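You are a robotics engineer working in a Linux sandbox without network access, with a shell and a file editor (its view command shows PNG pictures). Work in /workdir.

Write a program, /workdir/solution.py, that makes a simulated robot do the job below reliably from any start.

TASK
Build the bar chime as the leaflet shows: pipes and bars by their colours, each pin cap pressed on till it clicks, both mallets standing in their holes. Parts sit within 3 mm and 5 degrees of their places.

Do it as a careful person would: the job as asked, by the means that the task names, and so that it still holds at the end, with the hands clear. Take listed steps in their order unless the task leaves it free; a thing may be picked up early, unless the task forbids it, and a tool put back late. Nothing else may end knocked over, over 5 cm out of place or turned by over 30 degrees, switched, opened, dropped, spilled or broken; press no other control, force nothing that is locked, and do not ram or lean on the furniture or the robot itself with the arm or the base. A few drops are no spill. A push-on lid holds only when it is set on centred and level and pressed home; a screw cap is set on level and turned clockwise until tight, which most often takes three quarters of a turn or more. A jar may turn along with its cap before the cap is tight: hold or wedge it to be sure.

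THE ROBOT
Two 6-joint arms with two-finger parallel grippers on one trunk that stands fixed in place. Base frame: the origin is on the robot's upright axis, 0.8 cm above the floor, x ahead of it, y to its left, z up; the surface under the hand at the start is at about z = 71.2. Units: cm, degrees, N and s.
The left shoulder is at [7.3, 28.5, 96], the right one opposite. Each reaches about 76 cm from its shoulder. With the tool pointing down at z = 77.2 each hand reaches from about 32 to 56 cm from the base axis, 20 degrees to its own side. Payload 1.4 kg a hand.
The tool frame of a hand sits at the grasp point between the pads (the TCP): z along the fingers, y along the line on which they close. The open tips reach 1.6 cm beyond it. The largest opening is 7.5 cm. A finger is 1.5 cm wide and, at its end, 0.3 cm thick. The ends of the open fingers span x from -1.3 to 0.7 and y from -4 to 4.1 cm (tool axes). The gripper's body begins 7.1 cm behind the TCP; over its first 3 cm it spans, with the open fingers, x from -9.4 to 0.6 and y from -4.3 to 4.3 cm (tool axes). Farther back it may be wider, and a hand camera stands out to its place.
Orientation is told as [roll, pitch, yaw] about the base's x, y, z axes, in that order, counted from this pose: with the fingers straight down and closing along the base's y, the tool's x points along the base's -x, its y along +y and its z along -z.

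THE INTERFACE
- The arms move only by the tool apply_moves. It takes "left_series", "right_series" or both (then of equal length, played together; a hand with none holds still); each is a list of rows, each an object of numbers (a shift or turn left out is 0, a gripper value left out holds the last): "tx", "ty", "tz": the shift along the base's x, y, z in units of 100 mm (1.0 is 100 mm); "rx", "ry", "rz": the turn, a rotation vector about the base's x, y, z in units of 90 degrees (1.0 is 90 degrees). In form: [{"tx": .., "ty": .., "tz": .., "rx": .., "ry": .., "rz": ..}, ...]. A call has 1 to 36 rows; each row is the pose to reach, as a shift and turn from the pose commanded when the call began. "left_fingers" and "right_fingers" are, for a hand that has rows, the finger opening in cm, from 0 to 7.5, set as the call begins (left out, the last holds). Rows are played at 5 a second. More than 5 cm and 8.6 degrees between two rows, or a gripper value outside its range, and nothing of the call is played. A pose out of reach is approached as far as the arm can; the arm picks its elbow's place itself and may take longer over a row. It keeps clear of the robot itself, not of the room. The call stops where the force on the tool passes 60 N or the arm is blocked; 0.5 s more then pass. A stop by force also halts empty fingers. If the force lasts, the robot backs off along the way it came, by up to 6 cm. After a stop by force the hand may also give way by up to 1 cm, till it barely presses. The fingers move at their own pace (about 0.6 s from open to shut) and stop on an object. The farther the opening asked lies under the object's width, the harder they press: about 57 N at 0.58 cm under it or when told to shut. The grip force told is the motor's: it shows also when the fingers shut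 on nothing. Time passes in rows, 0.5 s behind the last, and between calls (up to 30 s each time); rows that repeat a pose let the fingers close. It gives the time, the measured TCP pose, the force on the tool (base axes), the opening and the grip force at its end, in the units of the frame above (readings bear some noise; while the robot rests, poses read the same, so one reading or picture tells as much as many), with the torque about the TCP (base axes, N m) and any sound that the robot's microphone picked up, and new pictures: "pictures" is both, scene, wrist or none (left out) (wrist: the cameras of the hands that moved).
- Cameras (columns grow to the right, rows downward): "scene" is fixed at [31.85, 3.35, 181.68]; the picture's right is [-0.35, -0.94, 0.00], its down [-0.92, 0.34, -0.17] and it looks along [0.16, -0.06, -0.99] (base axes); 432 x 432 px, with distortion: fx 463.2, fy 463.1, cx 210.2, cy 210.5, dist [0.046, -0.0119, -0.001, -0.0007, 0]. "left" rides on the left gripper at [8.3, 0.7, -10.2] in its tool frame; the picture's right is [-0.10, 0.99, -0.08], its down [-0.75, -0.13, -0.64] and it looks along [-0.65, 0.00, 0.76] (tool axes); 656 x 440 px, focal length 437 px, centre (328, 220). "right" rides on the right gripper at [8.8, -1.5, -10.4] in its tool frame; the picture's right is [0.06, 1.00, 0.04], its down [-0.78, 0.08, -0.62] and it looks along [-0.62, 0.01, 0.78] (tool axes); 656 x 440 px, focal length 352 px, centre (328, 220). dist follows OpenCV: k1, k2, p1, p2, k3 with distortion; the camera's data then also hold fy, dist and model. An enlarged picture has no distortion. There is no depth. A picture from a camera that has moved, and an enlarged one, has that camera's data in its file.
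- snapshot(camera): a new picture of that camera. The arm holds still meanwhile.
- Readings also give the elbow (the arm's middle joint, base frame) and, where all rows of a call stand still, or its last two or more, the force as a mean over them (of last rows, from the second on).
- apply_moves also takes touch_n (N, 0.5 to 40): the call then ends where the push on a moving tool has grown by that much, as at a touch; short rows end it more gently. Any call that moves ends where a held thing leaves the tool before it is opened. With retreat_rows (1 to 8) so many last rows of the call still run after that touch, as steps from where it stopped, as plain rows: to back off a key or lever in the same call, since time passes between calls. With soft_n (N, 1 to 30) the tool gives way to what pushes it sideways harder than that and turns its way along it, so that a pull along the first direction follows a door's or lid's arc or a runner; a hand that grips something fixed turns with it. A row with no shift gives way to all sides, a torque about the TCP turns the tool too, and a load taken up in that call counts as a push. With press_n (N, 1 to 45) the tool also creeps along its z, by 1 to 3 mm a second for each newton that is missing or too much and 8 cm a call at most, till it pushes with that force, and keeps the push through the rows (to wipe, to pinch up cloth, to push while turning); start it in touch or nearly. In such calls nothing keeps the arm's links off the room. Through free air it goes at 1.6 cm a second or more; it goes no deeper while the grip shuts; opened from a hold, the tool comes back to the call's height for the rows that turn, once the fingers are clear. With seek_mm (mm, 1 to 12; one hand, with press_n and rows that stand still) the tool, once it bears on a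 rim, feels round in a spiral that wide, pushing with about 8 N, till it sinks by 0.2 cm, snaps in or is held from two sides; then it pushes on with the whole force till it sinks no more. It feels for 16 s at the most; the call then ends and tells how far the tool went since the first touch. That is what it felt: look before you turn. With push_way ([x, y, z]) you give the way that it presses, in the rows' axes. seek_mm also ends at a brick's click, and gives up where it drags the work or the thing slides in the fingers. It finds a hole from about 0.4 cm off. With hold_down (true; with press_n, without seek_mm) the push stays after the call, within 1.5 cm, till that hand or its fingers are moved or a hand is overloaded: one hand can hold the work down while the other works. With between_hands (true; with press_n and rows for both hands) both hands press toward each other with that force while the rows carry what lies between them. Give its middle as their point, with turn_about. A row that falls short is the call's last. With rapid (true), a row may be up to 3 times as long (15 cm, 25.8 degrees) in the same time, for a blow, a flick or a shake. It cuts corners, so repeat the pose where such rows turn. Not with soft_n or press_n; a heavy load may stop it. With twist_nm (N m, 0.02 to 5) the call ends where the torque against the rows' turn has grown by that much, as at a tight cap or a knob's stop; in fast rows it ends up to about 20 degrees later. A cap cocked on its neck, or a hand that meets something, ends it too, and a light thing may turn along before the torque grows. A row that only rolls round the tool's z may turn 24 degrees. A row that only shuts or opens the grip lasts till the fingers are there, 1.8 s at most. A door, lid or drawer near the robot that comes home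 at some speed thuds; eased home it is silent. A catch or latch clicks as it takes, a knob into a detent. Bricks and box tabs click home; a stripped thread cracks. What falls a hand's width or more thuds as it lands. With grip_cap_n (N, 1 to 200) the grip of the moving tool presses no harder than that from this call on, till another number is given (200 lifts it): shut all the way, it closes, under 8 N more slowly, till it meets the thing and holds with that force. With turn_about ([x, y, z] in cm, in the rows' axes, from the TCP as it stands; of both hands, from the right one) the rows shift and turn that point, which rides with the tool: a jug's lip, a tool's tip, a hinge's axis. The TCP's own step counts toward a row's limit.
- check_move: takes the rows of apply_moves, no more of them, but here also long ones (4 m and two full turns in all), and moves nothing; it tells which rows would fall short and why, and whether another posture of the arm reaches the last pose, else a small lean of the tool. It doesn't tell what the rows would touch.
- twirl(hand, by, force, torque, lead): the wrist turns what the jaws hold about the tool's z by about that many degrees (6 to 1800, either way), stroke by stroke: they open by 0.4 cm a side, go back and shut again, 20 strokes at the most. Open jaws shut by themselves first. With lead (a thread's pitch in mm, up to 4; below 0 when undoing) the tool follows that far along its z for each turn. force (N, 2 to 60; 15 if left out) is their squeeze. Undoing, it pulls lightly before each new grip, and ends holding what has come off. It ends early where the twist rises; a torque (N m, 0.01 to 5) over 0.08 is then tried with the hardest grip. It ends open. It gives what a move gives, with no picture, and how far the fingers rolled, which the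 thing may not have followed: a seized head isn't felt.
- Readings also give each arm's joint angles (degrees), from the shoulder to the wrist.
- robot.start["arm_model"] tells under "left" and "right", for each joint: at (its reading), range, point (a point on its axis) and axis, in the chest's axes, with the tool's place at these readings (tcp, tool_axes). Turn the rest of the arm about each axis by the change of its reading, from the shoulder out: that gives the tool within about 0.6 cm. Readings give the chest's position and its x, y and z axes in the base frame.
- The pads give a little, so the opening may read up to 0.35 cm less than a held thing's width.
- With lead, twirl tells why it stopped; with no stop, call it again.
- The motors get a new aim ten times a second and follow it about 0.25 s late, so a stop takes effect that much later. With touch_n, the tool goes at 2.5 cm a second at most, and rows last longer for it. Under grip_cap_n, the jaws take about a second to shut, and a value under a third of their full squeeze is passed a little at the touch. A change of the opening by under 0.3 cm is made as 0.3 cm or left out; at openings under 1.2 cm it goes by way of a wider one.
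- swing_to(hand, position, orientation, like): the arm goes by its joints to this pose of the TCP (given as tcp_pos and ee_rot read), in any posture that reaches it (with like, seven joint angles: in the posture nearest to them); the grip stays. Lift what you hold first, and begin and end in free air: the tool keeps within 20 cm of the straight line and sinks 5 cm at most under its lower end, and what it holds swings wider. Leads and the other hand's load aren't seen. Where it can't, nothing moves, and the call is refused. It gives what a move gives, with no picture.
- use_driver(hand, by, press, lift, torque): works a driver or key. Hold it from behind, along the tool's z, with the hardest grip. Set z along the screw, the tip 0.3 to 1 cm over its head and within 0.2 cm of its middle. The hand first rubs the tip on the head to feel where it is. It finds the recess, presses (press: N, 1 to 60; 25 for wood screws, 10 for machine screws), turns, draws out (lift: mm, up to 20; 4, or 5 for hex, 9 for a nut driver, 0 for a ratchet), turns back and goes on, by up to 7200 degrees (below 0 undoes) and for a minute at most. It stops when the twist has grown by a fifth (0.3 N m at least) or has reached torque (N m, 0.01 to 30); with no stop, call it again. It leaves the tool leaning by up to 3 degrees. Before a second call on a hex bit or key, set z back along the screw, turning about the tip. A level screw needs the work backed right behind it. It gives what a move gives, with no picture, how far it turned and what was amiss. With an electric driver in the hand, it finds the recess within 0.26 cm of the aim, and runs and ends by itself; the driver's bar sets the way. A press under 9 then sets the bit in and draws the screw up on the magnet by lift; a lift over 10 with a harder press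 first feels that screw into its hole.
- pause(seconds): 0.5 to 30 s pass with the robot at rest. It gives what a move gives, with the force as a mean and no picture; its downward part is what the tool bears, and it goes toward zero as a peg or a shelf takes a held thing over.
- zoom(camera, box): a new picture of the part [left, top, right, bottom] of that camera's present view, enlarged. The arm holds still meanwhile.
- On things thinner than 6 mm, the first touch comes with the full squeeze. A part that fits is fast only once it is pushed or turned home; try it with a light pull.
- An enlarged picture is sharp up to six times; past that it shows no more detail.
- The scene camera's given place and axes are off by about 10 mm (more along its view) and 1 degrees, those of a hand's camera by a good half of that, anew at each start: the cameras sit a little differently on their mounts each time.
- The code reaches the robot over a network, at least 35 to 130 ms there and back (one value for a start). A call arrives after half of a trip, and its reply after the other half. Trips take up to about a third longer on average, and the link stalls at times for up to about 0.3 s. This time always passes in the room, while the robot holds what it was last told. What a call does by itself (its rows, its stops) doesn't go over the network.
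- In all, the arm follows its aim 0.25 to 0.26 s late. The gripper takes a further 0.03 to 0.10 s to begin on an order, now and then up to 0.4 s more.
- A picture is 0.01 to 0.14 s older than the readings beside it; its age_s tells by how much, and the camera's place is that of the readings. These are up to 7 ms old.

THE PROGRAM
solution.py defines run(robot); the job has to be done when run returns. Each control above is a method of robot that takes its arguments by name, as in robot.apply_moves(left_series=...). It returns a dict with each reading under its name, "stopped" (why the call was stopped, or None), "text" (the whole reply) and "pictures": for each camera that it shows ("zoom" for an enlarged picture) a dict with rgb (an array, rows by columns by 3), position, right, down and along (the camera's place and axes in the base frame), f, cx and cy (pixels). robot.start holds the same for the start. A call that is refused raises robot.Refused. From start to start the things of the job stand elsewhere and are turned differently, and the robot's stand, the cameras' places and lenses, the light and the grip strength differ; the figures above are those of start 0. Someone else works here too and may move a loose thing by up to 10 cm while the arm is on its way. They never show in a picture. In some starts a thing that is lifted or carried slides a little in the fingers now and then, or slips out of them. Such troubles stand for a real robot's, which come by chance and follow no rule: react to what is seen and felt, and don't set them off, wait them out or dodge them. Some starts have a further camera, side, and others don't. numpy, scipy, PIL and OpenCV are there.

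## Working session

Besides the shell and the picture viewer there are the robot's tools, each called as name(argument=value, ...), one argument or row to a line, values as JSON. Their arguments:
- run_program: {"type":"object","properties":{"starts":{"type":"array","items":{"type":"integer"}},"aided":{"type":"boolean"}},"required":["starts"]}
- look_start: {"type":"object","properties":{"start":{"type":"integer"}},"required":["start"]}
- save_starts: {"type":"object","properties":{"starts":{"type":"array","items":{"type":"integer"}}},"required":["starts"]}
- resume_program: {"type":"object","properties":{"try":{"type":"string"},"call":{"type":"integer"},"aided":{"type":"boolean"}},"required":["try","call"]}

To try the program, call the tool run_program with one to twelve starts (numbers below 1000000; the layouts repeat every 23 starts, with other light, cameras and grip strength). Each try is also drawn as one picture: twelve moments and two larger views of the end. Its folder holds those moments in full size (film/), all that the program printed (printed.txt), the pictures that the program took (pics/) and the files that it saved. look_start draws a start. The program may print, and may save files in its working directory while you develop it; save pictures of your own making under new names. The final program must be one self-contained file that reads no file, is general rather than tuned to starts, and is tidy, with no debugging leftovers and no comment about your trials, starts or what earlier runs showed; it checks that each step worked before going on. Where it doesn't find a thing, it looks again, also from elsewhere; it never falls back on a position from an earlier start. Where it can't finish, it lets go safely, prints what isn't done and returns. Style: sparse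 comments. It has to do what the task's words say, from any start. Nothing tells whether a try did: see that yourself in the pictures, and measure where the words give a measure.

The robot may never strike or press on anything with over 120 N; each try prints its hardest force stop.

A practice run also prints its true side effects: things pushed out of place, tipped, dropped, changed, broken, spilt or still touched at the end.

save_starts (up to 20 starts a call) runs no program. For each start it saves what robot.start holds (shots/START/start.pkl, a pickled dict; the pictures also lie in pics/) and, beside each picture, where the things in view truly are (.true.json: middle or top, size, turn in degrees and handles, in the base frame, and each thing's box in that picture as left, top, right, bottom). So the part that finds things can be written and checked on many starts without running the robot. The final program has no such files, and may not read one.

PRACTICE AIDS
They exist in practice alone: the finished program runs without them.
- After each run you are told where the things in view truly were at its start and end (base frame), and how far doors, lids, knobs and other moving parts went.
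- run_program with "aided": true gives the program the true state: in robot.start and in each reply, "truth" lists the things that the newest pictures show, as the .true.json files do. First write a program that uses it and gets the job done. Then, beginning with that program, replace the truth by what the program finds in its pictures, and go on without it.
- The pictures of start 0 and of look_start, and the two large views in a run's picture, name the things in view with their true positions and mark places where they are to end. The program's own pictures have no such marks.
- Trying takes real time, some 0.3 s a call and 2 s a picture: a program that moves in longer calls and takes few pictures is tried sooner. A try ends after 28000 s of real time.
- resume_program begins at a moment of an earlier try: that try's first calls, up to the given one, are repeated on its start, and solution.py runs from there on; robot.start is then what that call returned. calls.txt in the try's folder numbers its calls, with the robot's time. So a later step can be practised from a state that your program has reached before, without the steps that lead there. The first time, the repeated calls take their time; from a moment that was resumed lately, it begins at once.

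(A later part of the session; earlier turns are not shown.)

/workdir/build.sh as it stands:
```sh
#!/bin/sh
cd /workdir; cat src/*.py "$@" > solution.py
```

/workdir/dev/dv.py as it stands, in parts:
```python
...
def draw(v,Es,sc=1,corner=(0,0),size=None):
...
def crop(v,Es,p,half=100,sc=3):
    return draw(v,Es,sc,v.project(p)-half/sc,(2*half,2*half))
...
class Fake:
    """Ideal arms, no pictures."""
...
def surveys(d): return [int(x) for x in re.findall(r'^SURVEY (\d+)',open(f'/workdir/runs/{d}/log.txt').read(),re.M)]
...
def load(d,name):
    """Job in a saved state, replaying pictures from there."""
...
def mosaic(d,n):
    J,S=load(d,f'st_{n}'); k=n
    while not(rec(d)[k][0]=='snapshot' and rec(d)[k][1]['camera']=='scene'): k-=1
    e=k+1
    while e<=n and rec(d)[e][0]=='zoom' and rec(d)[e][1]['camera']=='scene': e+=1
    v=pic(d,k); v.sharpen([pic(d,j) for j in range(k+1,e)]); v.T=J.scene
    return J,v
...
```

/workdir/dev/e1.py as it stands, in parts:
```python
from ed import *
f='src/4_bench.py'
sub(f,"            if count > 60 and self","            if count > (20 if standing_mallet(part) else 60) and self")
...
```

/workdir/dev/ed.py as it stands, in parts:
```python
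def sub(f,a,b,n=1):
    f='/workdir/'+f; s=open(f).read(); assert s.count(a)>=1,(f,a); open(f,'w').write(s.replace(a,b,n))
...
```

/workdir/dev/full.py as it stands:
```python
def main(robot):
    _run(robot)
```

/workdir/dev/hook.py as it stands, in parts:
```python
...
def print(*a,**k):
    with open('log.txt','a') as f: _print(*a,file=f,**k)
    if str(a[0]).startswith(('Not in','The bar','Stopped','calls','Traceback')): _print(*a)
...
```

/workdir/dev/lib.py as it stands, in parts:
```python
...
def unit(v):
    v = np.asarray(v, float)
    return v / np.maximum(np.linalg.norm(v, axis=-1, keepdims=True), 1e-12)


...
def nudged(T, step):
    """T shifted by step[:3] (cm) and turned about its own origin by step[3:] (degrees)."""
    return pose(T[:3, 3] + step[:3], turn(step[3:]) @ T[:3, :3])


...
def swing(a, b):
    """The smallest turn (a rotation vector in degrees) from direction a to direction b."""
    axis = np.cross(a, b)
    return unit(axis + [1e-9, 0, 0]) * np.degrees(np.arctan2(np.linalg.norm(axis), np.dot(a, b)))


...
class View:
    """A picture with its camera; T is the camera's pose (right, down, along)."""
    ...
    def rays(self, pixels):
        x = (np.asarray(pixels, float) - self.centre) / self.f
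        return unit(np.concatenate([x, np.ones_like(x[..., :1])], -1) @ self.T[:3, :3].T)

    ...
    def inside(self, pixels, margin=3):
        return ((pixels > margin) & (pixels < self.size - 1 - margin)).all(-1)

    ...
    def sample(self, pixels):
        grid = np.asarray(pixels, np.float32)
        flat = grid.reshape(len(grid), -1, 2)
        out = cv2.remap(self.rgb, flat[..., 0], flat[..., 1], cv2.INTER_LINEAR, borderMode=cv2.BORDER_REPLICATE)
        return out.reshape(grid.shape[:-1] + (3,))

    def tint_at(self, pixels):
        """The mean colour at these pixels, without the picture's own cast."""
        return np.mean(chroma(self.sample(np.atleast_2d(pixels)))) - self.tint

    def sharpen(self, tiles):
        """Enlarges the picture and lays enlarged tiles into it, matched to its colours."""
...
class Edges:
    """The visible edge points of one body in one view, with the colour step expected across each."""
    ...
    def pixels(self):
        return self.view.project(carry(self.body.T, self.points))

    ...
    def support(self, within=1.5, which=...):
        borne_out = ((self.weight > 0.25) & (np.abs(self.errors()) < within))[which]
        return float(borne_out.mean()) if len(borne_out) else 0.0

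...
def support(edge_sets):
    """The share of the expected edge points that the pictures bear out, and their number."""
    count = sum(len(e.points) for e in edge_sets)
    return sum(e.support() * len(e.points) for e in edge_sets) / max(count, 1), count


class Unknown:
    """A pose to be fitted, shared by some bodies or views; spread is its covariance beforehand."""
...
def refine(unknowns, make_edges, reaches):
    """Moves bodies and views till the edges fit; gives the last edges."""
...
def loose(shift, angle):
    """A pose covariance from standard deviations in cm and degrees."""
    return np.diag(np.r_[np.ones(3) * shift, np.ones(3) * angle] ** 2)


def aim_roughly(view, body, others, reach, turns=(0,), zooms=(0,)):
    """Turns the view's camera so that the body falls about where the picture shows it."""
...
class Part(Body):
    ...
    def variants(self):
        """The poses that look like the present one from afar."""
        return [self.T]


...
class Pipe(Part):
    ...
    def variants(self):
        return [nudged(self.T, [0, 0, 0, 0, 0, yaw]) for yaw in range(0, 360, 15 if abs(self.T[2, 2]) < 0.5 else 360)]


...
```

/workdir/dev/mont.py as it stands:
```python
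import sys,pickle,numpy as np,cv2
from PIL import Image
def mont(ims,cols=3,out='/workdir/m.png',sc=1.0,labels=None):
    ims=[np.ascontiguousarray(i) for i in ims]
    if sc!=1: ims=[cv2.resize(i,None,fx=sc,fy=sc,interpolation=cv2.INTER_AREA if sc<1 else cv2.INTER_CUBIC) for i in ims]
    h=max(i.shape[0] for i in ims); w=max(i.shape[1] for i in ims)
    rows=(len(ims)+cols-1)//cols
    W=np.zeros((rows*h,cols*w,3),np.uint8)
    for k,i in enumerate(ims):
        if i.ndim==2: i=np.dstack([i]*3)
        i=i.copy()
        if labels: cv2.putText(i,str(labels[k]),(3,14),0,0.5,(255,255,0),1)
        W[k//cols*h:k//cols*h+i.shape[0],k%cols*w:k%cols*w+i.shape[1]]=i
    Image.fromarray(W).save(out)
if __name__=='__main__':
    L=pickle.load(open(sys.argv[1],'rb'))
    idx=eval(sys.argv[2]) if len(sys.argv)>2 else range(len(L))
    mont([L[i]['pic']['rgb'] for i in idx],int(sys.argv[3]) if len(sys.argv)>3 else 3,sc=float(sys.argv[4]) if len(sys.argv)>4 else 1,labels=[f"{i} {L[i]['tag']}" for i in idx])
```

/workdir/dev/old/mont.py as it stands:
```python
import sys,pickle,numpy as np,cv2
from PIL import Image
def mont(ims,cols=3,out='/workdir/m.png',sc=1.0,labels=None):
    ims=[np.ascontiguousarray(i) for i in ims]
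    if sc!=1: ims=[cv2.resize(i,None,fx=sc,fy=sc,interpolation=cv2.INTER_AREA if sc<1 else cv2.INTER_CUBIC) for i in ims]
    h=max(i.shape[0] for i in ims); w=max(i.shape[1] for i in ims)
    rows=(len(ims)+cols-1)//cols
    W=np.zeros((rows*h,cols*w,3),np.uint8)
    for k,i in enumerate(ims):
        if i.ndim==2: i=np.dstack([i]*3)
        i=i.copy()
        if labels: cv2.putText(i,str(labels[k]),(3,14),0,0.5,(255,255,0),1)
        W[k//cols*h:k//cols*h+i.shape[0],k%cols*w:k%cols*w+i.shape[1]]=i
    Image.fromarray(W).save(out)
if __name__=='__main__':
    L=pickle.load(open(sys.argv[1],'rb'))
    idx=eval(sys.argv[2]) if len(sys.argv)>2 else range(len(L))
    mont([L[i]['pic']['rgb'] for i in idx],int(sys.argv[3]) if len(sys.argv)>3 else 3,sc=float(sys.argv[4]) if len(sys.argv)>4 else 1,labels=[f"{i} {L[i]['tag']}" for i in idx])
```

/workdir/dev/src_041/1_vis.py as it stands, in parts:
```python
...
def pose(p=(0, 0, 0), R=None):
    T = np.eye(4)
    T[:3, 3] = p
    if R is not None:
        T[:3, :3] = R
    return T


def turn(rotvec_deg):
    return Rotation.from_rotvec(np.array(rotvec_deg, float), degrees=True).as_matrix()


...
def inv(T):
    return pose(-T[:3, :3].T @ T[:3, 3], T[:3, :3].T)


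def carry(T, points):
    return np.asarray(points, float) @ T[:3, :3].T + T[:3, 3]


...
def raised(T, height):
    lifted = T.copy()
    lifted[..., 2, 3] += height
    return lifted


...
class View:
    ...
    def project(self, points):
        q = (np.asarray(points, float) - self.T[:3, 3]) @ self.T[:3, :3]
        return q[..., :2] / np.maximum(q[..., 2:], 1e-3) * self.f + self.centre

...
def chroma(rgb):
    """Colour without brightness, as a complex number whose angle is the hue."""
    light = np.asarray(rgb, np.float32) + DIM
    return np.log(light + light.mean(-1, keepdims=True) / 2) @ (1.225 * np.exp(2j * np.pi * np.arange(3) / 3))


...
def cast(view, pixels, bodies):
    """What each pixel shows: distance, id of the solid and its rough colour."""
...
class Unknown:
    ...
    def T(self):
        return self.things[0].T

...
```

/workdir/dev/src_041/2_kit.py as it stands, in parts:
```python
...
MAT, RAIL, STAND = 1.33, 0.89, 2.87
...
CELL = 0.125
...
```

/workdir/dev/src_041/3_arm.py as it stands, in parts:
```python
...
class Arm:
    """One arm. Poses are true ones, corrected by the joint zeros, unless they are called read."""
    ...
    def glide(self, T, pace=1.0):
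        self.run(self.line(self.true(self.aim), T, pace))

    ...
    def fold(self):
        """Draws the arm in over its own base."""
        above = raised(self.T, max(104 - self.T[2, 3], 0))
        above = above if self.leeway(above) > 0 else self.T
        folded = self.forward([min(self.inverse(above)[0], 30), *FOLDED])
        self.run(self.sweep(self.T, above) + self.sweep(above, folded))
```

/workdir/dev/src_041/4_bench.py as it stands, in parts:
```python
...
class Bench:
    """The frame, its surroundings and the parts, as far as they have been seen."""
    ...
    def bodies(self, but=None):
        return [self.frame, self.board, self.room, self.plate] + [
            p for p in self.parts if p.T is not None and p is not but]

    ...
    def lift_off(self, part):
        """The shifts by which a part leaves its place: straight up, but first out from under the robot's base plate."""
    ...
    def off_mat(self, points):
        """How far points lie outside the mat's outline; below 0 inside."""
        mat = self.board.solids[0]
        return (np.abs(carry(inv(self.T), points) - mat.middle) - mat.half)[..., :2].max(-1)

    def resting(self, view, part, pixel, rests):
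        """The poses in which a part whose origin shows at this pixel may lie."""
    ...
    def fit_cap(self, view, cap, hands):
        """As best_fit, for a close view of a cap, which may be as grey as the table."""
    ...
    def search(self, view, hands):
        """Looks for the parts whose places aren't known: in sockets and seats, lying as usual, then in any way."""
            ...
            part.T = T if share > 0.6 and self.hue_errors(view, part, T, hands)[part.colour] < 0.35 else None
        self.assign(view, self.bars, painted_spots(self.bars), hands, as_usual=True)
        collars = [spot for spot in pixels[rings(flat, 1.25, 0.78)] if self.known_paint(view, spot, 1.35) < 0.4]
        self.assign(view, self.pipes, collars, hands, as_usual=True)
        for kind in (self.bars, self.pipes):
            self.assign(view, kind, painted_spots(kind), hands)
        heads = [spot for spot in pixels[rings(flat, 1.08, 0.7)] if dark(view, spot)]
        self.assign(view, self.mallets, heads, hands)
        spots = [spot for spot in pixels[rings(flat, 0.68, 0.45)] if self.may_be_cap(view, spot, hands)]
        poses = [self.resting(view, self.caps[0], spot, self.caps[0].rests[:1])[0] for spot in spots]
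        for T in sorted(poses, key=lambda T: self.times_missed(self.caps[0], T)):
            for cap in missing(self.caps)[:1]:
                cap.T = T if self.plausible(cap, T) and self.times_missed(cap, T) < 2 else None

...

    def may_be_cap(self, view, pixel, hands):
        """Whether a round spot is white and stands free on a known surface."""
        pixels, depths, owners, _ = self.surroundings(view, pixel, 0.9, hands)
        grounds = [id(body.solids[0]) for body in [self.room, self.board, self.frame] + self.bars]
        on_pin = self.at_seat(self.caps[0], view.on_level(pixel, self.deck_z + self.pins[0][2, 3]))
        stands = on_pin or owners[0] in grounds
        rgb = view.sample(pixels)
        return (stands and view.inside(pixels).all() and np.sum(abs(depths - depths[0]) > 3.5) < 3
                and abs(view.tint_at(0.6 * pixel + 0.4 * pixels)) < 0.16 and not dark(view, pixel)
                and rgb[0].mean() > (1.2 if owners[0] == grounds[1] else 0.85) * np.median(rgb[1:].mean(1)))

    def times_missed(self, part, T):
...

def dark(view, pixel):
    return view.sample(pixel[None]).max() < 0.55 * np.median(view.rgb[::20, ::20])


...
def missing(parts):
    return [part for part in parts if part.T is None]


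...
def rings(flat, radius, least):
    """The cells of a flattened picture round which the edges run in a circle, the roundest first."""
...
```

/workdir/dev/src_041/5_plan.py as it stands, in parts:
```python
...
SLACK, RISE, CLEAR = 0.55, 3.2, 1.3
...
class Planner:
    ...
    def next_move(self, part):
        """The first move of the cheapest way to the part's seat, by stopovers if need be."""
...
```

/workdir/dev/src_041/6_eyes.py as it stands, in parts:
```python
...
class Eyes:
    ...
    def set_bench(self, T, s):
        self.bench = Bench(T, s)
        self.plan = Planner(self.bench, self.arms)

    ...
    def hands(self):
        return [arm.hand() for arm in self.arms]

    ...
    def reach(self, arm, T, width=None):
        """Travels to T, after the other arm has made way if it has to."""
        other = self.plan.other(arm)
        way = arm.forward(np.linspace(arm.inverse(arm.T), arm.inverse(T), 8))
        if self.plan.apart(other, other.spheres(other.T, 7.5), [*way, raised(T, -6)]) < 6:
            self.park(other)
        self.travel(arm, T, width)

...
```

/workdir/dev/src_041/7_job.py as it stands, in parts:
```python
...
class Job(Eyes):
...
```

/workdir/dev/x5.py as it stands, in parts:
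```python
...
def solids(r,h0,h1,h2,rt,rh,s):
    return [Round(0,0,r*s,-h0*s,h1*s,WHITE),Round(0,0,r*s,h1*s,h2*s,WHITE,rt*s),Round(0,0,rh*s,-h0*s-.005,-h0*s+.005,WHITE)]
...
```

```bash
cd /workdir; sed -n 1,253p src/3_arm.py
```

```text
# ---------------------------------------------------------------- the arms

DOWN = np.diag([-1.0, 1.0, -1.0])
SHOULDER, UPPER_ARM, FOREARM, WRIST, HAND = 2.0, 26.4, (24.5, 6.0), 7.4, (16.63, 4.4)
FOLDED = (-26, 109, 72, 90, 0)
SHAKE = np.array([0.6, 0.5, -1.0, 1.0, 1.0, 1.0])
GIVE = 32.8 / np.array([80, 80, 80, 11, 10, 10])  # (180 / pi)^2 / 100 over each joint's stiffness (N m / rad)
SAG = np.array([[0, 0.43, 0, 0, 0, 0], [0, 0.26, 0.45, 0, 0, 0], [0, 0.08, 0.15, 0.6, 0, 0]])
# Sections of a finger: z, its front and back edge (x), its inner and outer face (y).
FINGER = np.array([(1.6, 0.68, -0.53, 0, 0.28), (-1.06, 0.685, -2.69, 0.047, 0.747),
                   (-5, 0.725, -6.56, 0.378, 2.365), (-7.1, 0.7, -9.4, 0.4, 3)])
TIP = np.array([0.55, 0, 1.6])


class Trouble(Exception):
    """A step did not work; the job looks at things again."""


def facing(yaw, tilt):
    """Tool axes with the fingers leaning by tilt from straight down towards the heading yaw."""
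    return turn((0, 0, yaw)) @ turn((0, -tilt, 0)) @ DOWN


def trunk_solids():
    """The space that the robot keeps free round its base plate, mast and shoulders."""
    return [Box(0, 0, 37, 91, 77, 84.7, BLACK), Box(-2, 0, 16, 60, 84, 97, BLACK), Round(-4, 0, 4, 84, 160, BLACK),
            Box(4, 0, 28, 14, 135, 170, BLACK)] + [Round(6, y, 7, 84, 101, BLACK) for y in (-30, 30)]


def hand_solids(width):
    solids = [Box(-4.2, 0, 10.4, 9, -20, -7, BLACK, False)]
    for side in (1, -1):
        for piece in (FINGER[:2], FINGER[1:3]):
            corners = [[(front, inner, z), (front, outer, z), (back, inner, z), (back, inner + 0.3, z)]
                       for z, front, back, inner, outer in piece]
            solids.append(Block((np.stack(corners, 1).reshape(8, 3) + [0, width / 2, 0]) * [1, side, 1], BLACK))
        solids.append(Box(-4, side * (width / 2 + 1.8), 10, 3.6, -8, -4.8, BLACK, False))
    return solids


def finger_spheres():
    spheres = []
    for z in (1.47, 1.1, 0.65, 0.1, -0.6, -1.4, -2.4, -3.7, -5.6):
        front, back, inner, outer = (np.interp(-z, -FINGER[:, 0], column) for column in FINGER.T[1:])
        r = (outer - inner) / 2
        count = int((front - back - 2 * r) / max(0.45, 2 * r)) + 2
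        spheres += [(x, inner + r, z, r) for x in np.linspace(front - r, back + r, count)]
    return np.array(spheres)


FINGER_SPHERES = finger_spheres()
PALM_SPHERES = ([(x, y, -9, 2.7) for x in (-1.2, -4.4, -7.6) for y in (-3, 0, 3)]
                + [(-4.4, 0, -13, 4.5), (-4.4, 0, -17, 4.5)])


def sag(q):
    """Degrees by which the links hang beyond what the motors read."""
    return np.sin(np.radians(np.cumsum(q[..., 1:4], -1))) @ SAG


class Arm:
    """One arm. Poses are true ones, corrected by the joint zeros, unless they are called read."""

    def __init__(self, robot, side):
        self.robot, self.side, self.sign = robot, side, 1 if side == "left" else -1
        model = robot.start["arm_model"][side]
        self.base = np.array([*model["point"][0][:2], model["point"][1][2]]) + robot.start["chest position"]
        self.limits = np.delete(np.array(model["range"], float), 2, axis=0)
        self.zero, self.clicked = np.zeros(6), False
        self.note(robot.start)
        self.aim = self.read
        self.mount = inv(self.read) @ View(robot.start["pictures"][side]).told
        self.load, self.hold = None, None

    def note(self, reply):
        self.reply = reply
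        axes = Rotation.from_euler("xyz", reply[self.side + "_ee_rot"], degrees=True).as_matrix() @ DOWN
        self.read = pose(reply[self.side + "_tcp_pos"], axes)
        self.width = reply[self.side + "_width"]
        self.clicked |= any(sound in str(reply.get("heard")) for sound in ("snap", "click"))

    def forward(self, q):
        """Tool poses for joint angles; any leading shape."""
        q = np.radians(np.asarray(q, float))
        heading, pitch = -self.sign * q[..., 0], q[..., 1] + q[..., 2] - np.pi / 2
        angles = np.stack([heading, pitch + q[..., 3], self.sign * (q[..., 4] - np.pi / 2)], -1).reshape(-1, 3)
        roll = np.c_[-self.sign * q[..., 5].ravel(), np.full(len(angles), np.pi / 2)]
        R = (Rotation.from_euler("ZYZ", angles) * Rotation.from_euler("XY", roll)).as_matrix()
        out = (SHOULDER + UPPER_ARM * np.sin(q[..., 1]) + FOREARM[0] * np.cos(pitch) + FOREARM[1] * np.sin(pitch)
               + WRIST * np.cos(pitch + q[..., 3]))
        up = (UPPER_ARM * np.cos(q[..., 1]) - FOREARM[0] * np.sin(pitch) + FOREARM[1] * np.cos(pitch)
              - WRIST * np.sin(pitch + q[..., 3]))
        T = np.zeros(q.shape[:-1] + (4, 4))
        T[..., :3, :3], T[..., 3, 3] = R.reshape(q.shape[:-1] + (3, 3)), 1
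        T[..., :3, 3] = (self.base + np.stack([out * np.cos(heading), out * np.sin(heading), up], -1)
                         + HAND[0] * T[..., :3, 2] + HAND[1] * T[..., :3, 0])
        return T

    def inverse(self, T):
        """Joint angles for tool poses; beyond the reach, those of the stretched arm."""
        x, z = T[..., :3, 0], T[..., :3, 2]
        w = T[..., :3, 3] - HAND[0] * z - HAND[1] * x - self.base
        ahead = unit(w * [1, 1, 0])
        pitch = np.arctan2(-z[..., 2], np.sum(z * ahead, -1))
        swing = np.arcsin(np.clip(np.sum(z * np.cross(UP, ahead), -1), -1, 1))
        out, up = np.sum(w * ahead, -1) - SHOULDER - WRIST * np.cos(pitch), w[..., 2] + WRIST * np.sin(pitch)
        a, b, d = UPPER_ARM, np.hypot(*FOREARM), np.hypot(out, up)
        lift = np.pi / 2 - np.arctan2(up, out) - np.arccos(np.clip((a * a + d * d - b * b) / (2 * a * d), -1, 1))
        elbow = np.arccos(np.clip((d * d - a * a - b * b) / (2 * a * b), -1, 1)) + np.arctan2(*FOREARM[::-1])
        under = -(ahead * np.sin(pitch)[..., None] + UP * np.cos(pitch)[..., None])
        roll = np.arctan2(np.sum(np.cross(under, x) * z, -1), np.sum(under * x, -1))
        return np.degrees(np.stack([-self.sign * np.arctan2(w[..., 1], w[..., 0]), lift, elbow,
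                                    pitch - lift - elbow + np.pi / 2, np.pi / 2 + self.sign * swing,
                                    -self.sign * roll], -1))

    def joints(self, T):
        q = self.inverse(T) - self.zero
        return q - sag(q)

    def leeway(self, T):
        """Degrees left to the nearest joint stop or to a nearly stretched elbow."""
        q = self.joints(T)
        return np.minimum(np.minimum(q - self.limits[:, 0], self.limits[:, 1] - q).min(-1), (q[..., 2] - 30) / 3)

    def true(self, read):
        q = self.inverse(read)
        return self.forward(q + self.zero + sag(q))

    @property
    def T(self):
        return self.true(self.read)

    def hand(self):
        return Body(hand_solids(self.width), self.T)

    def spheres(self, T, width, loaded=True):
        """Centres and radii of spheres that cover the arm, with its load, at the tool poses T."""
        finger = FINGER_SPHERES + [0, width / 2, 0, 0]
        local = [finger, finger * [1, -1, 1, 1], PALM_SPHERES,
                 np.linspace((1.5, 0, -10.5, 1.2), (*self.mount[:3, 3], 1.9), 4)]
        if loaded and self.load:
            local.append(np.c_[carry(self.hold, self.load.spheres[:, :3]), self.load.spheres[:, 3]])
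        local = np.vstack(local)
        q = np.radians(self.inverse(T))[..., None]
        ahead = np.cos(q[..., 0, :]) * [1, 0, 0] - np.sin(q[..., 0, :]) * [0, self.sign, 0]
        lift, slant = q[..., 1, :], q[..., 1, :] + q[..., 2, :] - np.arctan2(*FOREARM[::-1])
        elbow = self.base + SHOULDER * ahead + UPPER_ARM * (np.sin(lift) * ahead + np.cos(lift) * UP)
        wrist = elbow + np.hypot(*FOREARM) * (np.sin(slant) * ahead + np.cos(slant) * UP)
        knuckle = q[..., 1:4, :].sum(-2) - 0.55
        motor = wrist + 8.7 * (np.sin(knuckle) * ahead + np.cos(knuckle) * UP)
        centres = [T[..., None, :3, 3] + local[:, :3] @ T[..., :3, :3].swapaxes(-1, -2),
                   np.linspace(elbow, wrist, 6, axis=-2), motor[..., None, :]]
        return np.concatenate(centres, -2), np.r_[local[:, 3], [5.0] * 7]

    def play(self, reads, fingers=None, **options):
        """Plays poses as rows; gives the reason if a call was stopped."""
        if fingers is not None:
            options[self.side + "_fingers"] = float(np.clip(fingers, 0, 7.5))
        for first in range(0, len(reads), 36):
            batch = reads[first:first + 36]
            rows = [dict(zip(("tx", "ty", "tz", "rx", "ry", "rz"),
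                             map(float, offset(T, self.aim) / [10, 10, 10, 90, 90, 90]))) for T in batch]
            self.note(self.robot.apply_moves(**{self.side + "_series": rows}, **options))
            self.aim = batch[-1]
            stopped = self.reply["stopped"] or "out of reach" in self.reply["text"] and "out of reach"
            if stopped:
                self.take_aim()
                return stopped
        return None

    def take_aim(self):
        """Commands the present pose outright, for when the pose last commanded isn't known."""
        position, orientation, joints = (list(self.reply[f"{self.side}_{name}"])
                                         for name in ("tcp_pos", "ee_rot", "joint angles"))
        self.aim = self.read
        self.note(self.robot.swing_to(hand=self.side, position=position, orientation=orientation, like=joints))

    def rows(self, q, pace):
        """Read poses along a dense list of joint angles, at most pace (cm) apart, easing in and out."""
        T = self.forward(q)
        turned = Rotation.from_matrix(T[1:, :3, :3] @ T[:-1, :3, :3].transpose(0, 2, 1)).magnitude()
        shifted = np.linalg.norm(np.diff(T[:, :3, 3], axis=0), axis=1)
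        along = np.r_[0, np.cumsum(np.maximum(shifted, np.degrees(turned) / 2.1) / pace + 1e-9)]
        n = int(along[-1]) + 3
        speeds = np.minimum(1, np.minimum(np.arange(1, n + 1), np.arange(n, 0, -1)) / 2.5)
        marks = np.cumsum(speeds) / speeds.sum() * along[-1]
        return list(self.forward(np.stack([np.interp(marks, along, column) for column in q.T], -1)))

    def sweep(self, A, B, pace=3.5):
        """Rows from A to B with all joints turning evenly."""
        return self.rows(np.linspace(self.joints(A), self.joints(B), 30), pace)

    def line(self, A, B, pace=1.0):
        """Rows along the straight line from A to B."""
        return self.rows(self.joints(np.array([nudged(A, k * offset(B, A)) for k in np.linspace(0, 1, 12)])), pace)

    def shaken(self, T, size=1.0):
        """A fading shake about T, which lets the joints come to rest in the middle of their friction."""
        return list(self.forward([self.joints(T) + (-1) ** (k // 2) * (1 - (k // 2) / 6) * size * SHAKE
                                  for k in range(14)]))

    def run(self, rows, fingers=None, **options):
        """Plays rows that nothing should stop."""
        stopped = self.play(rows, fingers, **options)
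        if not stopped and np.linalg.norm(offset(self.read, self.aim)[:3]) > 3:
            self.take_aim()
            stopped = "held back"
        if stopped:
            raise Trouble(f"{self.side} arm: {stopped}")

    def fingers(self, width, **options):
        self.run([self.aim] * 3, width, **options)

    def glide(self, T, pace=1.0):
        self.run(self.line(self.true(self.aim), T, pace))

    def dip(self, T, start, end, point=(0, 0, 0)):
        """Settles at the height start over T and sinks slowly to end; gives how far point lagged after each."""
        above, lags = raised(T, start), []
        for rows in (self.line(self.true(self.aim), above, 0.7) + self.shaken(above),
                     self.line(above, raised(T, end), 0.3)):
            self.run(rows)
            lags.append(carry(self.read, point) - carry(self.aim, point))
        return lags

    def pushing(self, T, point, forces):
        """Joint angles at which the joints' springs push point straight down while the tool stays at T."""
        q = self.joints(T)
        sink = (self.forward(q) - self.forward(q + np.eye(6)))[:, 2] @ [*point, 1]
        low, high = self.limits.T
        return np.clip(q + np.outer(forces, sink * GIVE), low + [1, 1, 25, 1, 1, 1], high - 1)

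    def skid(self, T, point):
        """How far point skids sideways for each cm that the tool is sent below what it rests on."""
        shift = (self.forward(self.pushing(T, point, 1)[0]) - self.forward(self.joints(T))) @ [*point, 1]
        return np.clip(shift[:3] / shift[2], -1, 1) * [1, 1, 0]

    def press(self, T, point, forces):
        """Pushes and eases off, with one force after the other till something clicks or the arm is stopped."""
        for force in forces:
            q = self.pushing(T, point, np.linspace(0, force, 36))
            rows = self.rows(q[:-3], force / 25) + list(self.forward(q[-3:])) + self.rows(q[::-1], 3.5)
            if self.clicked or self.play(rows):
                return

    def fold(self):
        """Draws the arm in over its own base."""
        above = raised(self.T, max(104 - self.T[2, 3], 0))
        above = above if self.leeway(above) > 0 else self.T
        folded = self.forward([min(self.inverse(above)[0], 30), *FOLDED])
        self.run(self.sweep(self.T, above) + self.sweep(above, folded))
```

```bash
cd /workdir/dev; cat > z4.py <<'E'
from dv import *
Arm.play=fake_play
def desc(m,part):
    k=int(np.abs(part.grips-m.grip).sum((1,2)).argmin()); t,s,b=list(itertools.product(part.tilts,part.shifts,part.bites))[k]
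    w=lambda T:'%d/%d'%(np.degrees(np.arccos(-T[2,2])),np.degrees(np.arcsin(T[2,1])))
    return f"{m.arm.side[0]}{t}"+('b' if b!=part.bites[0] else '')+f'[{w(m.pick)}>{w(m.place)}]'
def job(F,s):
    J=Job(Fake(0))
    for a in J.arms: a.fold()
    J.set_bench(F,s); B=J.bench; B.unseen=[]
    for p,x in zip(B.caps,B.pins): p.seat=x
    for p in B.pipes+B.bars+B.caps[:5]: p.T=B.T@p.seat; p.done=True
    for p,x in zip(B.mallets,B.stands): p.T=B.T@x
    return J
def go(J,part):
    P=J.plan; B=J.bench; d=[]; t0=time.time()
    try:
        for _ in range(6):
            m=P.next_move(part); a=m.arm; d.append(desc(m,part))
            target=m.place@inv(m.grip)
            J.reach(a,raised(m.pick,RISE),part.width+2*SLACK); a.glide(m.pick); a.load,a.hold=part,inv(m.grip); a.width=part.width
            [a.glide(pose(s)@m.pick) for s in B.lift_off(part)]
            J.reach(a,raised(m.place,2)); a.glide(m.place); a.load=None; part.T=target; a.width=part.width+2*SLACK; a.glide(raised(m.place,RISE))
            if m.target is None: break
            d.append('(%.0f,%.0f ^%.0f)'%(*carry(inv(B.T),target[:3,3])[:2],np.degrees(np.arccos(target[2,2]))))
    except Trouble as e: d.append(str(e))
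    return ' '.join(d),round(time.time()-t0)
F16=pose((54.5,6.1,80.96),turn((0,0,9.6)))
if __name__=='__main__':
    for xy in eval(sys.argv[1]):
        J=job(F16,.99); B=J.bench; c=B.caps[5]; R,h=c.rests[1]; p=carry(B.T,(*xy,0))
        c.T=pose((*p[:2],B.mat_z+h-MAT*B.s*(B.off_mat(p)>0)),R); print(xy,*go(J,c))
E
python z4.py "[(-18,-44),(-26,-30),(-26,-20),(-25,-10),(-20,-14),(-28,-38),(-20,-36),(-8,-44),(-27,-3)]"
grep -h "^SURVEY" ../runs/03[259]*/log.txt | grep -v "redp" | grep -v "purb" | grep "pinc.*pinc.*pinc.*pinc.*pinc.*pinc" | sed 's/pinc//g; s/malm.*//' | awk '!s[$3 $4]++' | head -30
```

```text
(-18, -44) r140b[39/0>50/0] (-21,11 ^90) l52b[37/0>51/0] 7
(-26, -30) r140b[39/0>50/0] (-21,11 ^90) l52b[37/0>51/0] 7
(-26, -20) r140b[40/0>50/0] (-21,11 ^90) l52b[37/0>51/0] 7
(-25, -10) r140b[40/0>50/0] (-21,11 ^90) l52b[37/0>51/0] 7
(-20, -14) r140b[39/0>50/0] (-21,11 ^90) l52b[37/0>51/0] 7
(-28, -38) r140b[40/0>50/0] (-21,11 ^90) l52b[37/0>51/0] 7
(-20, -36) r140b[39/0>50/0] (-21,11 ^90) l52b[37/0>51/0] 7
(-8, -44) r140b[39/0>50/0] (-21,11 ^90) l52b[37/0>51/0] 7
(-27, -3) r140b[40/-6>50/0] (-21,11 ^90) l52b[37/0>51/0] 7
SURVEY 441  -25,-41,-8.4;  -29,-37,-8.4;  -26,-31,-8.4;  -27,-25,-8.4;  -27,-15,-8.4;  -25,-19,-8.4; 
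SURVEY 350  -23,-31,-7.2;  -19,-29,-7.2;  -22,-27,-7.2;  -21,-13,-7.2;  -17,-39,-7.2;  -25,-7,-8.6; 
SURVEY 396  -21,-41,-7.1;  -25,-28,-8.4;  -24,-35,-8.4;  -29,-31,-8.4;  -26,-11,-8.4;  -27,-18,-8.4; 
SURVEY 376  -22,-21,-6.7;  -19,-26,-6.7;  -25,-36,-8.0;  -23,-23,-8.0;  -19,-44,-8.0;  -26,-17,-8.0; 
SURVEY 359  -20,-35,-6.8;  -22,-10,-6.8;  -28,-39,-8.1;  -26,-26,-8.1;  -25,-29,-8.1;  -24,-22,-8.1; 
SURVEY 354  -19,-20,-6.9;  -20,-34,-6.9;  -25,-34,-8.2;  -20,-43,-8.2;  -27,-25,-8.2;  -26,-16,-8.2; 
SURVEY 367  -19,-28,-6.8;  -16,-30,-6.8;  -20,-12,-6.8;  -26,-28,-8.2;  -27,-18,-8.2;  -27,-41,-8.2; 
SURVEY 364  -21,-32,-6.8;  -19,-24,-6.8;  -29,-12,-8.1;  -25,-22,-8.1;  -17,-42,-8.1;  -28,-28,-8.1; 
SURVEY 361  -21,-23,-7.2;  -22,-38,-7.2;  -19,-19,-7.2;  -23,-16,-7.2;  -21,-41,-7.2;  -27,-29,-8.6; 
SURVEY 399  -23,-18,-7.2;  -23,-34,-7.2;  -25,-42,-8.6;  -26,-38,-8.6;  -27,-19,-8.6;  -28,-23,-8.6; 
SURVEY 348  -19,-29,-7.2;  -23,-31,-7.2;  -22,-27,-7.2;  -17,-39,-7.2;  -21,-13,-7.2;  -25,-7,-8.6; 
SURVEY 348  -21,-18,-6.8;  -28,-34,-8.1;  -25,-27,-8.1;  -21,-44,-8.1;  -28,-10,-8.1;  -24,-24,-8.1; 
SURVEY 412  -19,-27,-6.7;  -21,-21,-6.7;  -25,-36,-8.0;  -24,-23,-8.0;  -19,-44,-8.0;  -26,-17,-8.0; 
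SURVEY 358  -21,-41,-7.1;  -25,-27,-8.4;  -24,-35,-8.4;  -29,-31,-8.4;  -26,-11,-8.4;  -25,-18,-8.4; 
SURVEY 347  -20,-36,-6.8;  -22,-10,-6.8;  -28,-40,-8.1;  -26,-26,-8.1;  -26,-29,-8.1;  -24,-22,-8.1; 
SURVEY 380  -19,-24,-6.8;  -21,-32,-6.8;  -17,-41,-8.1;  -28,-28,-8.1;  -25,-22,-8.1;  -29,-12,-8.1; 
SURVEY 343  -19,-19,-7.2;  -21,-23,-7.2;  -23,-16,-7.2;  -22,-38,-7.2;  -21,-41,-7.2;  -27,-29,-8.6; 
SURVEY 354  -25,-41,-8.4;  -26,-31,-8.4;  -29,-37,-8.4;  -27,-25,-8.4;  -26,-19,-8.4;  -27,-15,-8.4; 
SURVEY 369  -22,-18,-7.2;  -23,-34,-7.2;  -26,-38,-8.6;  -25,-42,-8.6;  -26,-19,-8.6;  -28,-23,-8.6; 
```

```bash
cd /workdir/dev; python - <<'E'
from ed import *
sub('src/4_bench.py','''        rgb = view.sample(pixels)
        return (stands and view.inside(pixels).all() and np.sum(abs(depths - depths[0]) > 3.5) < 3
                and abs(view.tint_at(0.6 * pixel + 0.4 * pixels)) < 0.16 and not dark(view, pixel)
                and rgb[0].mean() > (1.2 if owners[0] == grounds[1] else 0.85) * np.median(rgb[1:].mean(1)))
''','''        face = 0.45 * pixel + 0.55 * pixels
        middle, rim, ground = (np.median(view.sample(some).mean(1)) for some in (face[:1], face[1:], pixels[1:]))
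        if (stands and view.inside(pixels).all() and np.sum(abs(depths - depths[0]) > 3.5) < 3
                and abs(view.tint_at(0.6 * pixel + 0.4 * pixels)) < 0.16 and not dark(view, face[:2])
                and max(middle, rim) > (1.2 if owners[0] == grounds[1] else 0.85) * ground):
            bore_up = int(middle < 0.85 * rim)
            return self.resting(view, self.caps[0], pixel, [self.caps[0].rests[bore_up]])[:1]
        return []
''')
sub('src/4_bench.py','''    def may_be_cap(self, view, pixel, hands):
        """Whether a round spot is white and stands free on a known surface."""''','''    def caps_at(self, view, pixel, hands):
        """A cap's pose, if the round spot at this pixel is white and stands free on a known surface."""''')
sub('src/4_bench.py','''        spots = [spot for spot in pixels[rings(flat, 0.68, 0.45)] if self.may_be_cap(view, spot, hands)]
        poses = [self.resting(view, self.caps[0], spot, self.caps[0].rests[:1])[0] for spot in spots]
''','''        poses = [T for spot in pixels[rings(flat, 0.68, 0.45)] for T in self.caps_at(view, spot, hands)]
''')
sub('src/4_bench.py','''def dark(view, pixel):
    return view.sample(pixel[None]).max()''','''def dark(view, pixels):
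    return view.sample(np.atleast_2d(pixels)).max()''')
E
cat ../src/*.py > lib.py; cat mk.py; ls ms | wc -l
cat > z5.py <<'E'
from z4 import *
P='/workdir/runs/041_start16/pics/'
def V(f):
    j=json.load(open(P+f+'.json')); j['rgb']=np.array(Image.open(P+f+'.png').convert('RGB')); return View(j)
J=job(F16,.99); B=J.bench
v=V('1209_scene'); v.sharpen([V(f'{n}_zoom') for n in range(1210,1222)]); bodies=B.bodies()
aim_roughly(v,B.frame,bodies,90,(-3,0,3),(-.03,0,.03)); refine([Unknown([v],loose(3,3))],lambda:[Edges(v,B.frame,bodies)],(10,6,3,2))
print(support(refine([Unknown([v],loose(1,1))],lambda:[Edges(v,b,bodies) for b in (B.frame,B.board)],(4,2,2))))
B.search(v,[]); c=B.caps[5]; print(inv(B.T)@c.T); T0=c.T
w=V('1227_right'); pt=np.array([39.,233]); w.T=nudged(w.T,np.r_[0,0,0,swing(w.rays(pt),unit(carry(c.T,c.foot)-w.T[:3,3]))])
ims=[]
for T in (T0,c.variants()[0]):
    c.T=T; u=V('1227_right'); u.T=w.T; sh,c.T=B.fit_cap(u,c,[]); print(sh,c.T[2,2]); ims.append(crop(u,[Edges(u,c,[],3)],c.T[:3,3],150,5))
c.T=None; B.search(w,[]); print(c.T)
mont(ims)
E
python z5.py
```

```text
from dv import *
def put(name,v,F,s,done):
    v.rgb=np.clip(v.rgb,0,255).astype(np.uint8); pickle.dump((v.__dict__,F,s,done),open(f'ms/{name}.pkl','wb'))
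if len(sys.argv)==1:
    OUT=pickle.load(open('cal7.pkl','rb')); SV=pickle.load(open('sv7.pkl','rb'))
    for i,o in OUT.items():
        L=pickle.load(open(f'../runs/007_start{i}/log.pkl','rb')); v=View(L[0]['pic']); v.sharpen([View(e['pic']) for e in L[2:7]]); v.T=SV[i]; put(f'007_{i:02d}_000',v,o['F'],o['s'],{})
for d in [x.split('/')[-1] for g in (sys.argv[1:] or ['020','023']) for x in glob.glob(f'../runs/{g}*')]:
    seen=set()
    for n in surveys(d):
        S=pickle.load(open(f'../runs/{d}/st_{n}.pkl','rb')); done={k:p[0] for k,p in enumerate(S['parts']) if p[1]}
        if len(done) in seen and f"{d}:{n}" not in ("028_start28:152",): continue
        seen.add(len(done)); J,v=mosaic(d,n); B=J.bench
        if d=='023_start10':
            aim_roughly(v,B.frame,[],90,(-3,0,3),(-.03,0,.03)); refine([Unknown([v],loose(3,3))],lambda:[Edges(v,B.frame,[B.board])],(10,6,3,2)); refine([Unknown([v],loose(1,1))],lambda:[Edges(v,b,B.bodies()) for b in (B.frame,B.board)],(4,2,2))
        put(f'{d[:3]}_{int(d[9:]):02d}_{n:03d}',v,B.T,B.s,done)
179
(0.8135593220338984, 1239)
[[  0.99  -0.17  -0.   -16.43]
 [ -0.17  -0.99  -0.   -43.8 ]
 [  0.     0.    -1.    -8.6 ]
 [  0.     0.     0.     1.  ]]
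1.1458038918396234 -0.9999999996705842
1.0495865618167692 0.9999999993844936
[[  1.     0.     0.    46.59]
 [  0.    -1.    -0.   -40.28]
 [  0.     0.    -1.    72.36]
 [  0.     0.     0.     1.  ]]
```

```bash
cd /workdir/dev; cat src_041/*.py > lib41.py; cat > z6.py <<'E'
from dv import *
import lib41
from multiprocessing import Pool
def one(a):
    d,n=a; J,view=mosaic(d,n); B=J.bench; hands=J.hands()
    for c in B.caps:
        if not c.done: c.T=None
    xs, ys = np.meshgrid(np.arange(-36, 21, CELL), np.arange(-56, 56, CELL), indexing="ij")
    pixels = view.project(carry(B.T, np.stack([xs, ys, np.full_like(xs, B.mat_z + 1 - B.deck_z)], -1)))
    flat, some = view.sample(pixels), pixels[::12, ::12].reshape(-1, 2)
    table = some[view.inside(some) & (cast(view, some, B.bodies() + hands)[1] == id(B.room.solids[0]))]
    view.tint = chroma(np.median(view.sample(table), axis=0)); out=[]; cnt=0
    for spot in pixels[rings(flat,.68,.45)]:
        old=bool(lib41.Bench.may_be_cap(B,view,spot,hands)); new=B.caps_at(view,spot,hands); cnt+=len(new)
        if old!=bool(new) or new and new[0][2,2]<0: out.append((f"{d[:3]}_{d[9:]} {int(old)}{len(new)}{'v' if new and new[0][2,2]<0 else ''}",draw(view,[],2,spot-30,(120,120))))
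    return cnt-len(missing(B.caps)),out
if __name__=='__main__':
    A=[]
    for d in sorted(glob.glob('/workdir/runs/03[5679]*')+glob.glob('/workdir/runs/040*')):
        d=d.split('/')[-1]
        for n in surveys(d):
            if 12<=sum(p[1] for p in pickle.load(open(f'/workdir/runs/{d}/st_{n}.pkl','rb'))['parts'])<18: A.append((d,n))
    R=Pool(2).map(one,A); print([r[0] for r in R]); X=[x for r in R for x in r[1]]; print(len(X))
    if X: mont([x[1] for x in X],10,labels=[x[0] for x in X])
E
time python z6.py
```

```text
[0, 0, 0, 0, 0, 0, 0, 5, 0, 0, 2, 4, 4, 0, 2, 3, 0, 1, 2, 3, 0, 1, 5, 0, 0, 0, 0, 0, 0, 0, 0, 0, 0, 0, 0, 0, 0, 1, 0, 0, 2, 0, 0, 0, 0, 0]
0
real	0m24.064s
user	0m43.538s
sys	0m2.969s
```

View /workdir/runs/041_start17/film.png

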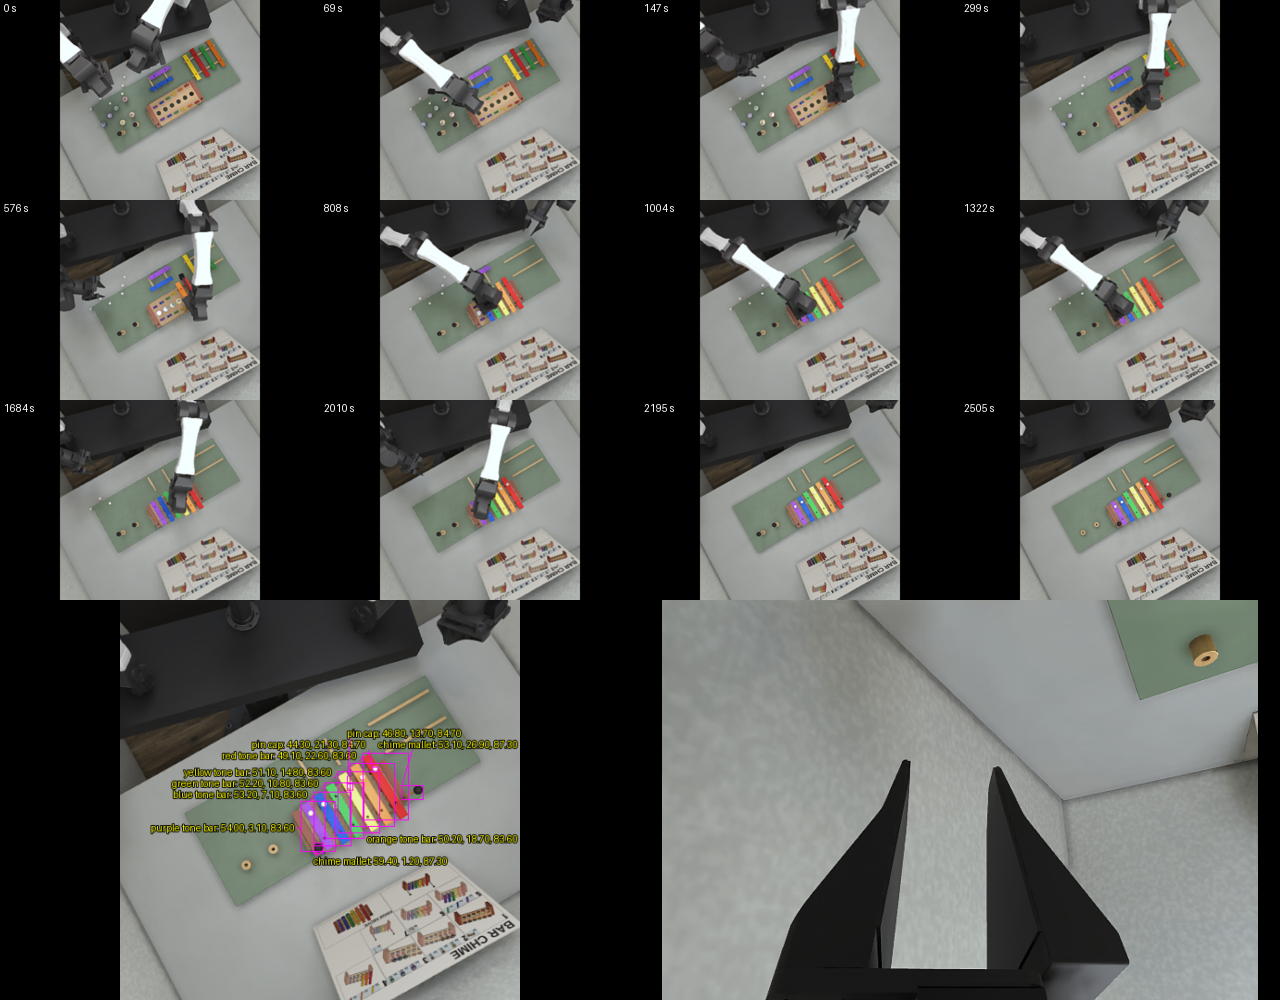

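```bash
cd /workdir; ./build.sh dev/hook.py dev/full.py; python - <<'E'
L=[l.split() for l in open('/workdir/runs/041_start17/calls.txt')]
s=''.join((f"\n{l[0]} {l[1]} " if int(l[0])%100==0 else '')+{'apply_moves':'.','zoom':'z','snapshot':'s','swing_to':'W'}.get(l[3],'?') for l in L if l[0].isdigit())
print(s)
E
```

```text
..sz..s..s..s..s..s..s..s...s..s..s..s..s..s..s...szzzzzzzz..s........zz..zz...zz..s........zz..zz.
100 192.3 .zz..zz...zz..s.........zz..zz...zz...s........zz..zz...zz..s.........zz..zz..zz..zz...zz..s........
200 406.6 zz..zz..zz..zz..zz..zz..zz..zz...zz..szzzzzzzz..s........sz..sz...sz..s........sz..sz...sz..s....W..
300 607.0 .szzzzzzzz..s........sz..sz...sz..s.....W...szzzzzzzz..s........sz..sz...sz...s........sz..sz..sz..s
400 792.7 z..sz..sz...sz..s........sz..sz.sz..sz..sz..sz..sz..sz..sz.sz..sz..sz..sz..sz..sz..sz..sz..sz..sz..s
500 1015.9 z..sz..sz.sz..sz..sz..sz..sz.sz..sz..sz.sz........szzzzzzzz..s........sz..sz..sz..sz..sz..sz..sz..sz
600 1235.3 ..sz..sz..sz..sz..sz..sz..sz..sz.sz..sz..sz..sz..sz..sz..sz..sz..sz..sz..sz........szzzzzzzz..s.....
700 1452.6 W..szzzzzzzz..s........sz..sz...sz..szzzzzzzz..z........zz..zz......z........zz..zz.......z........z
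800 1653.0 z..zz........zz......z.........zz..zz..zz..zz.........zz......z.........zz..zz.........zz..szzzzzzzz
900 1894.1 ..z.szzzzzzzz..z........zz..zz..zz..zz.........zz......z...z............z.szzzzzzzz..z...z........zz
1000 2144.2 ..zz.zz........zz......szzzzzzzz..s........szz..szz.szz......szz....zzz..s........szz..szz.szz..szz.
1100 2324.1 .szz.szz..szz..szz..szz..szz.szz..szz..szz.szz..szz..szz..szz..szz..szz..szz.szz..szz..szz.szz......
1200 2457.5 szz.......szz....zzz...zzz..
```

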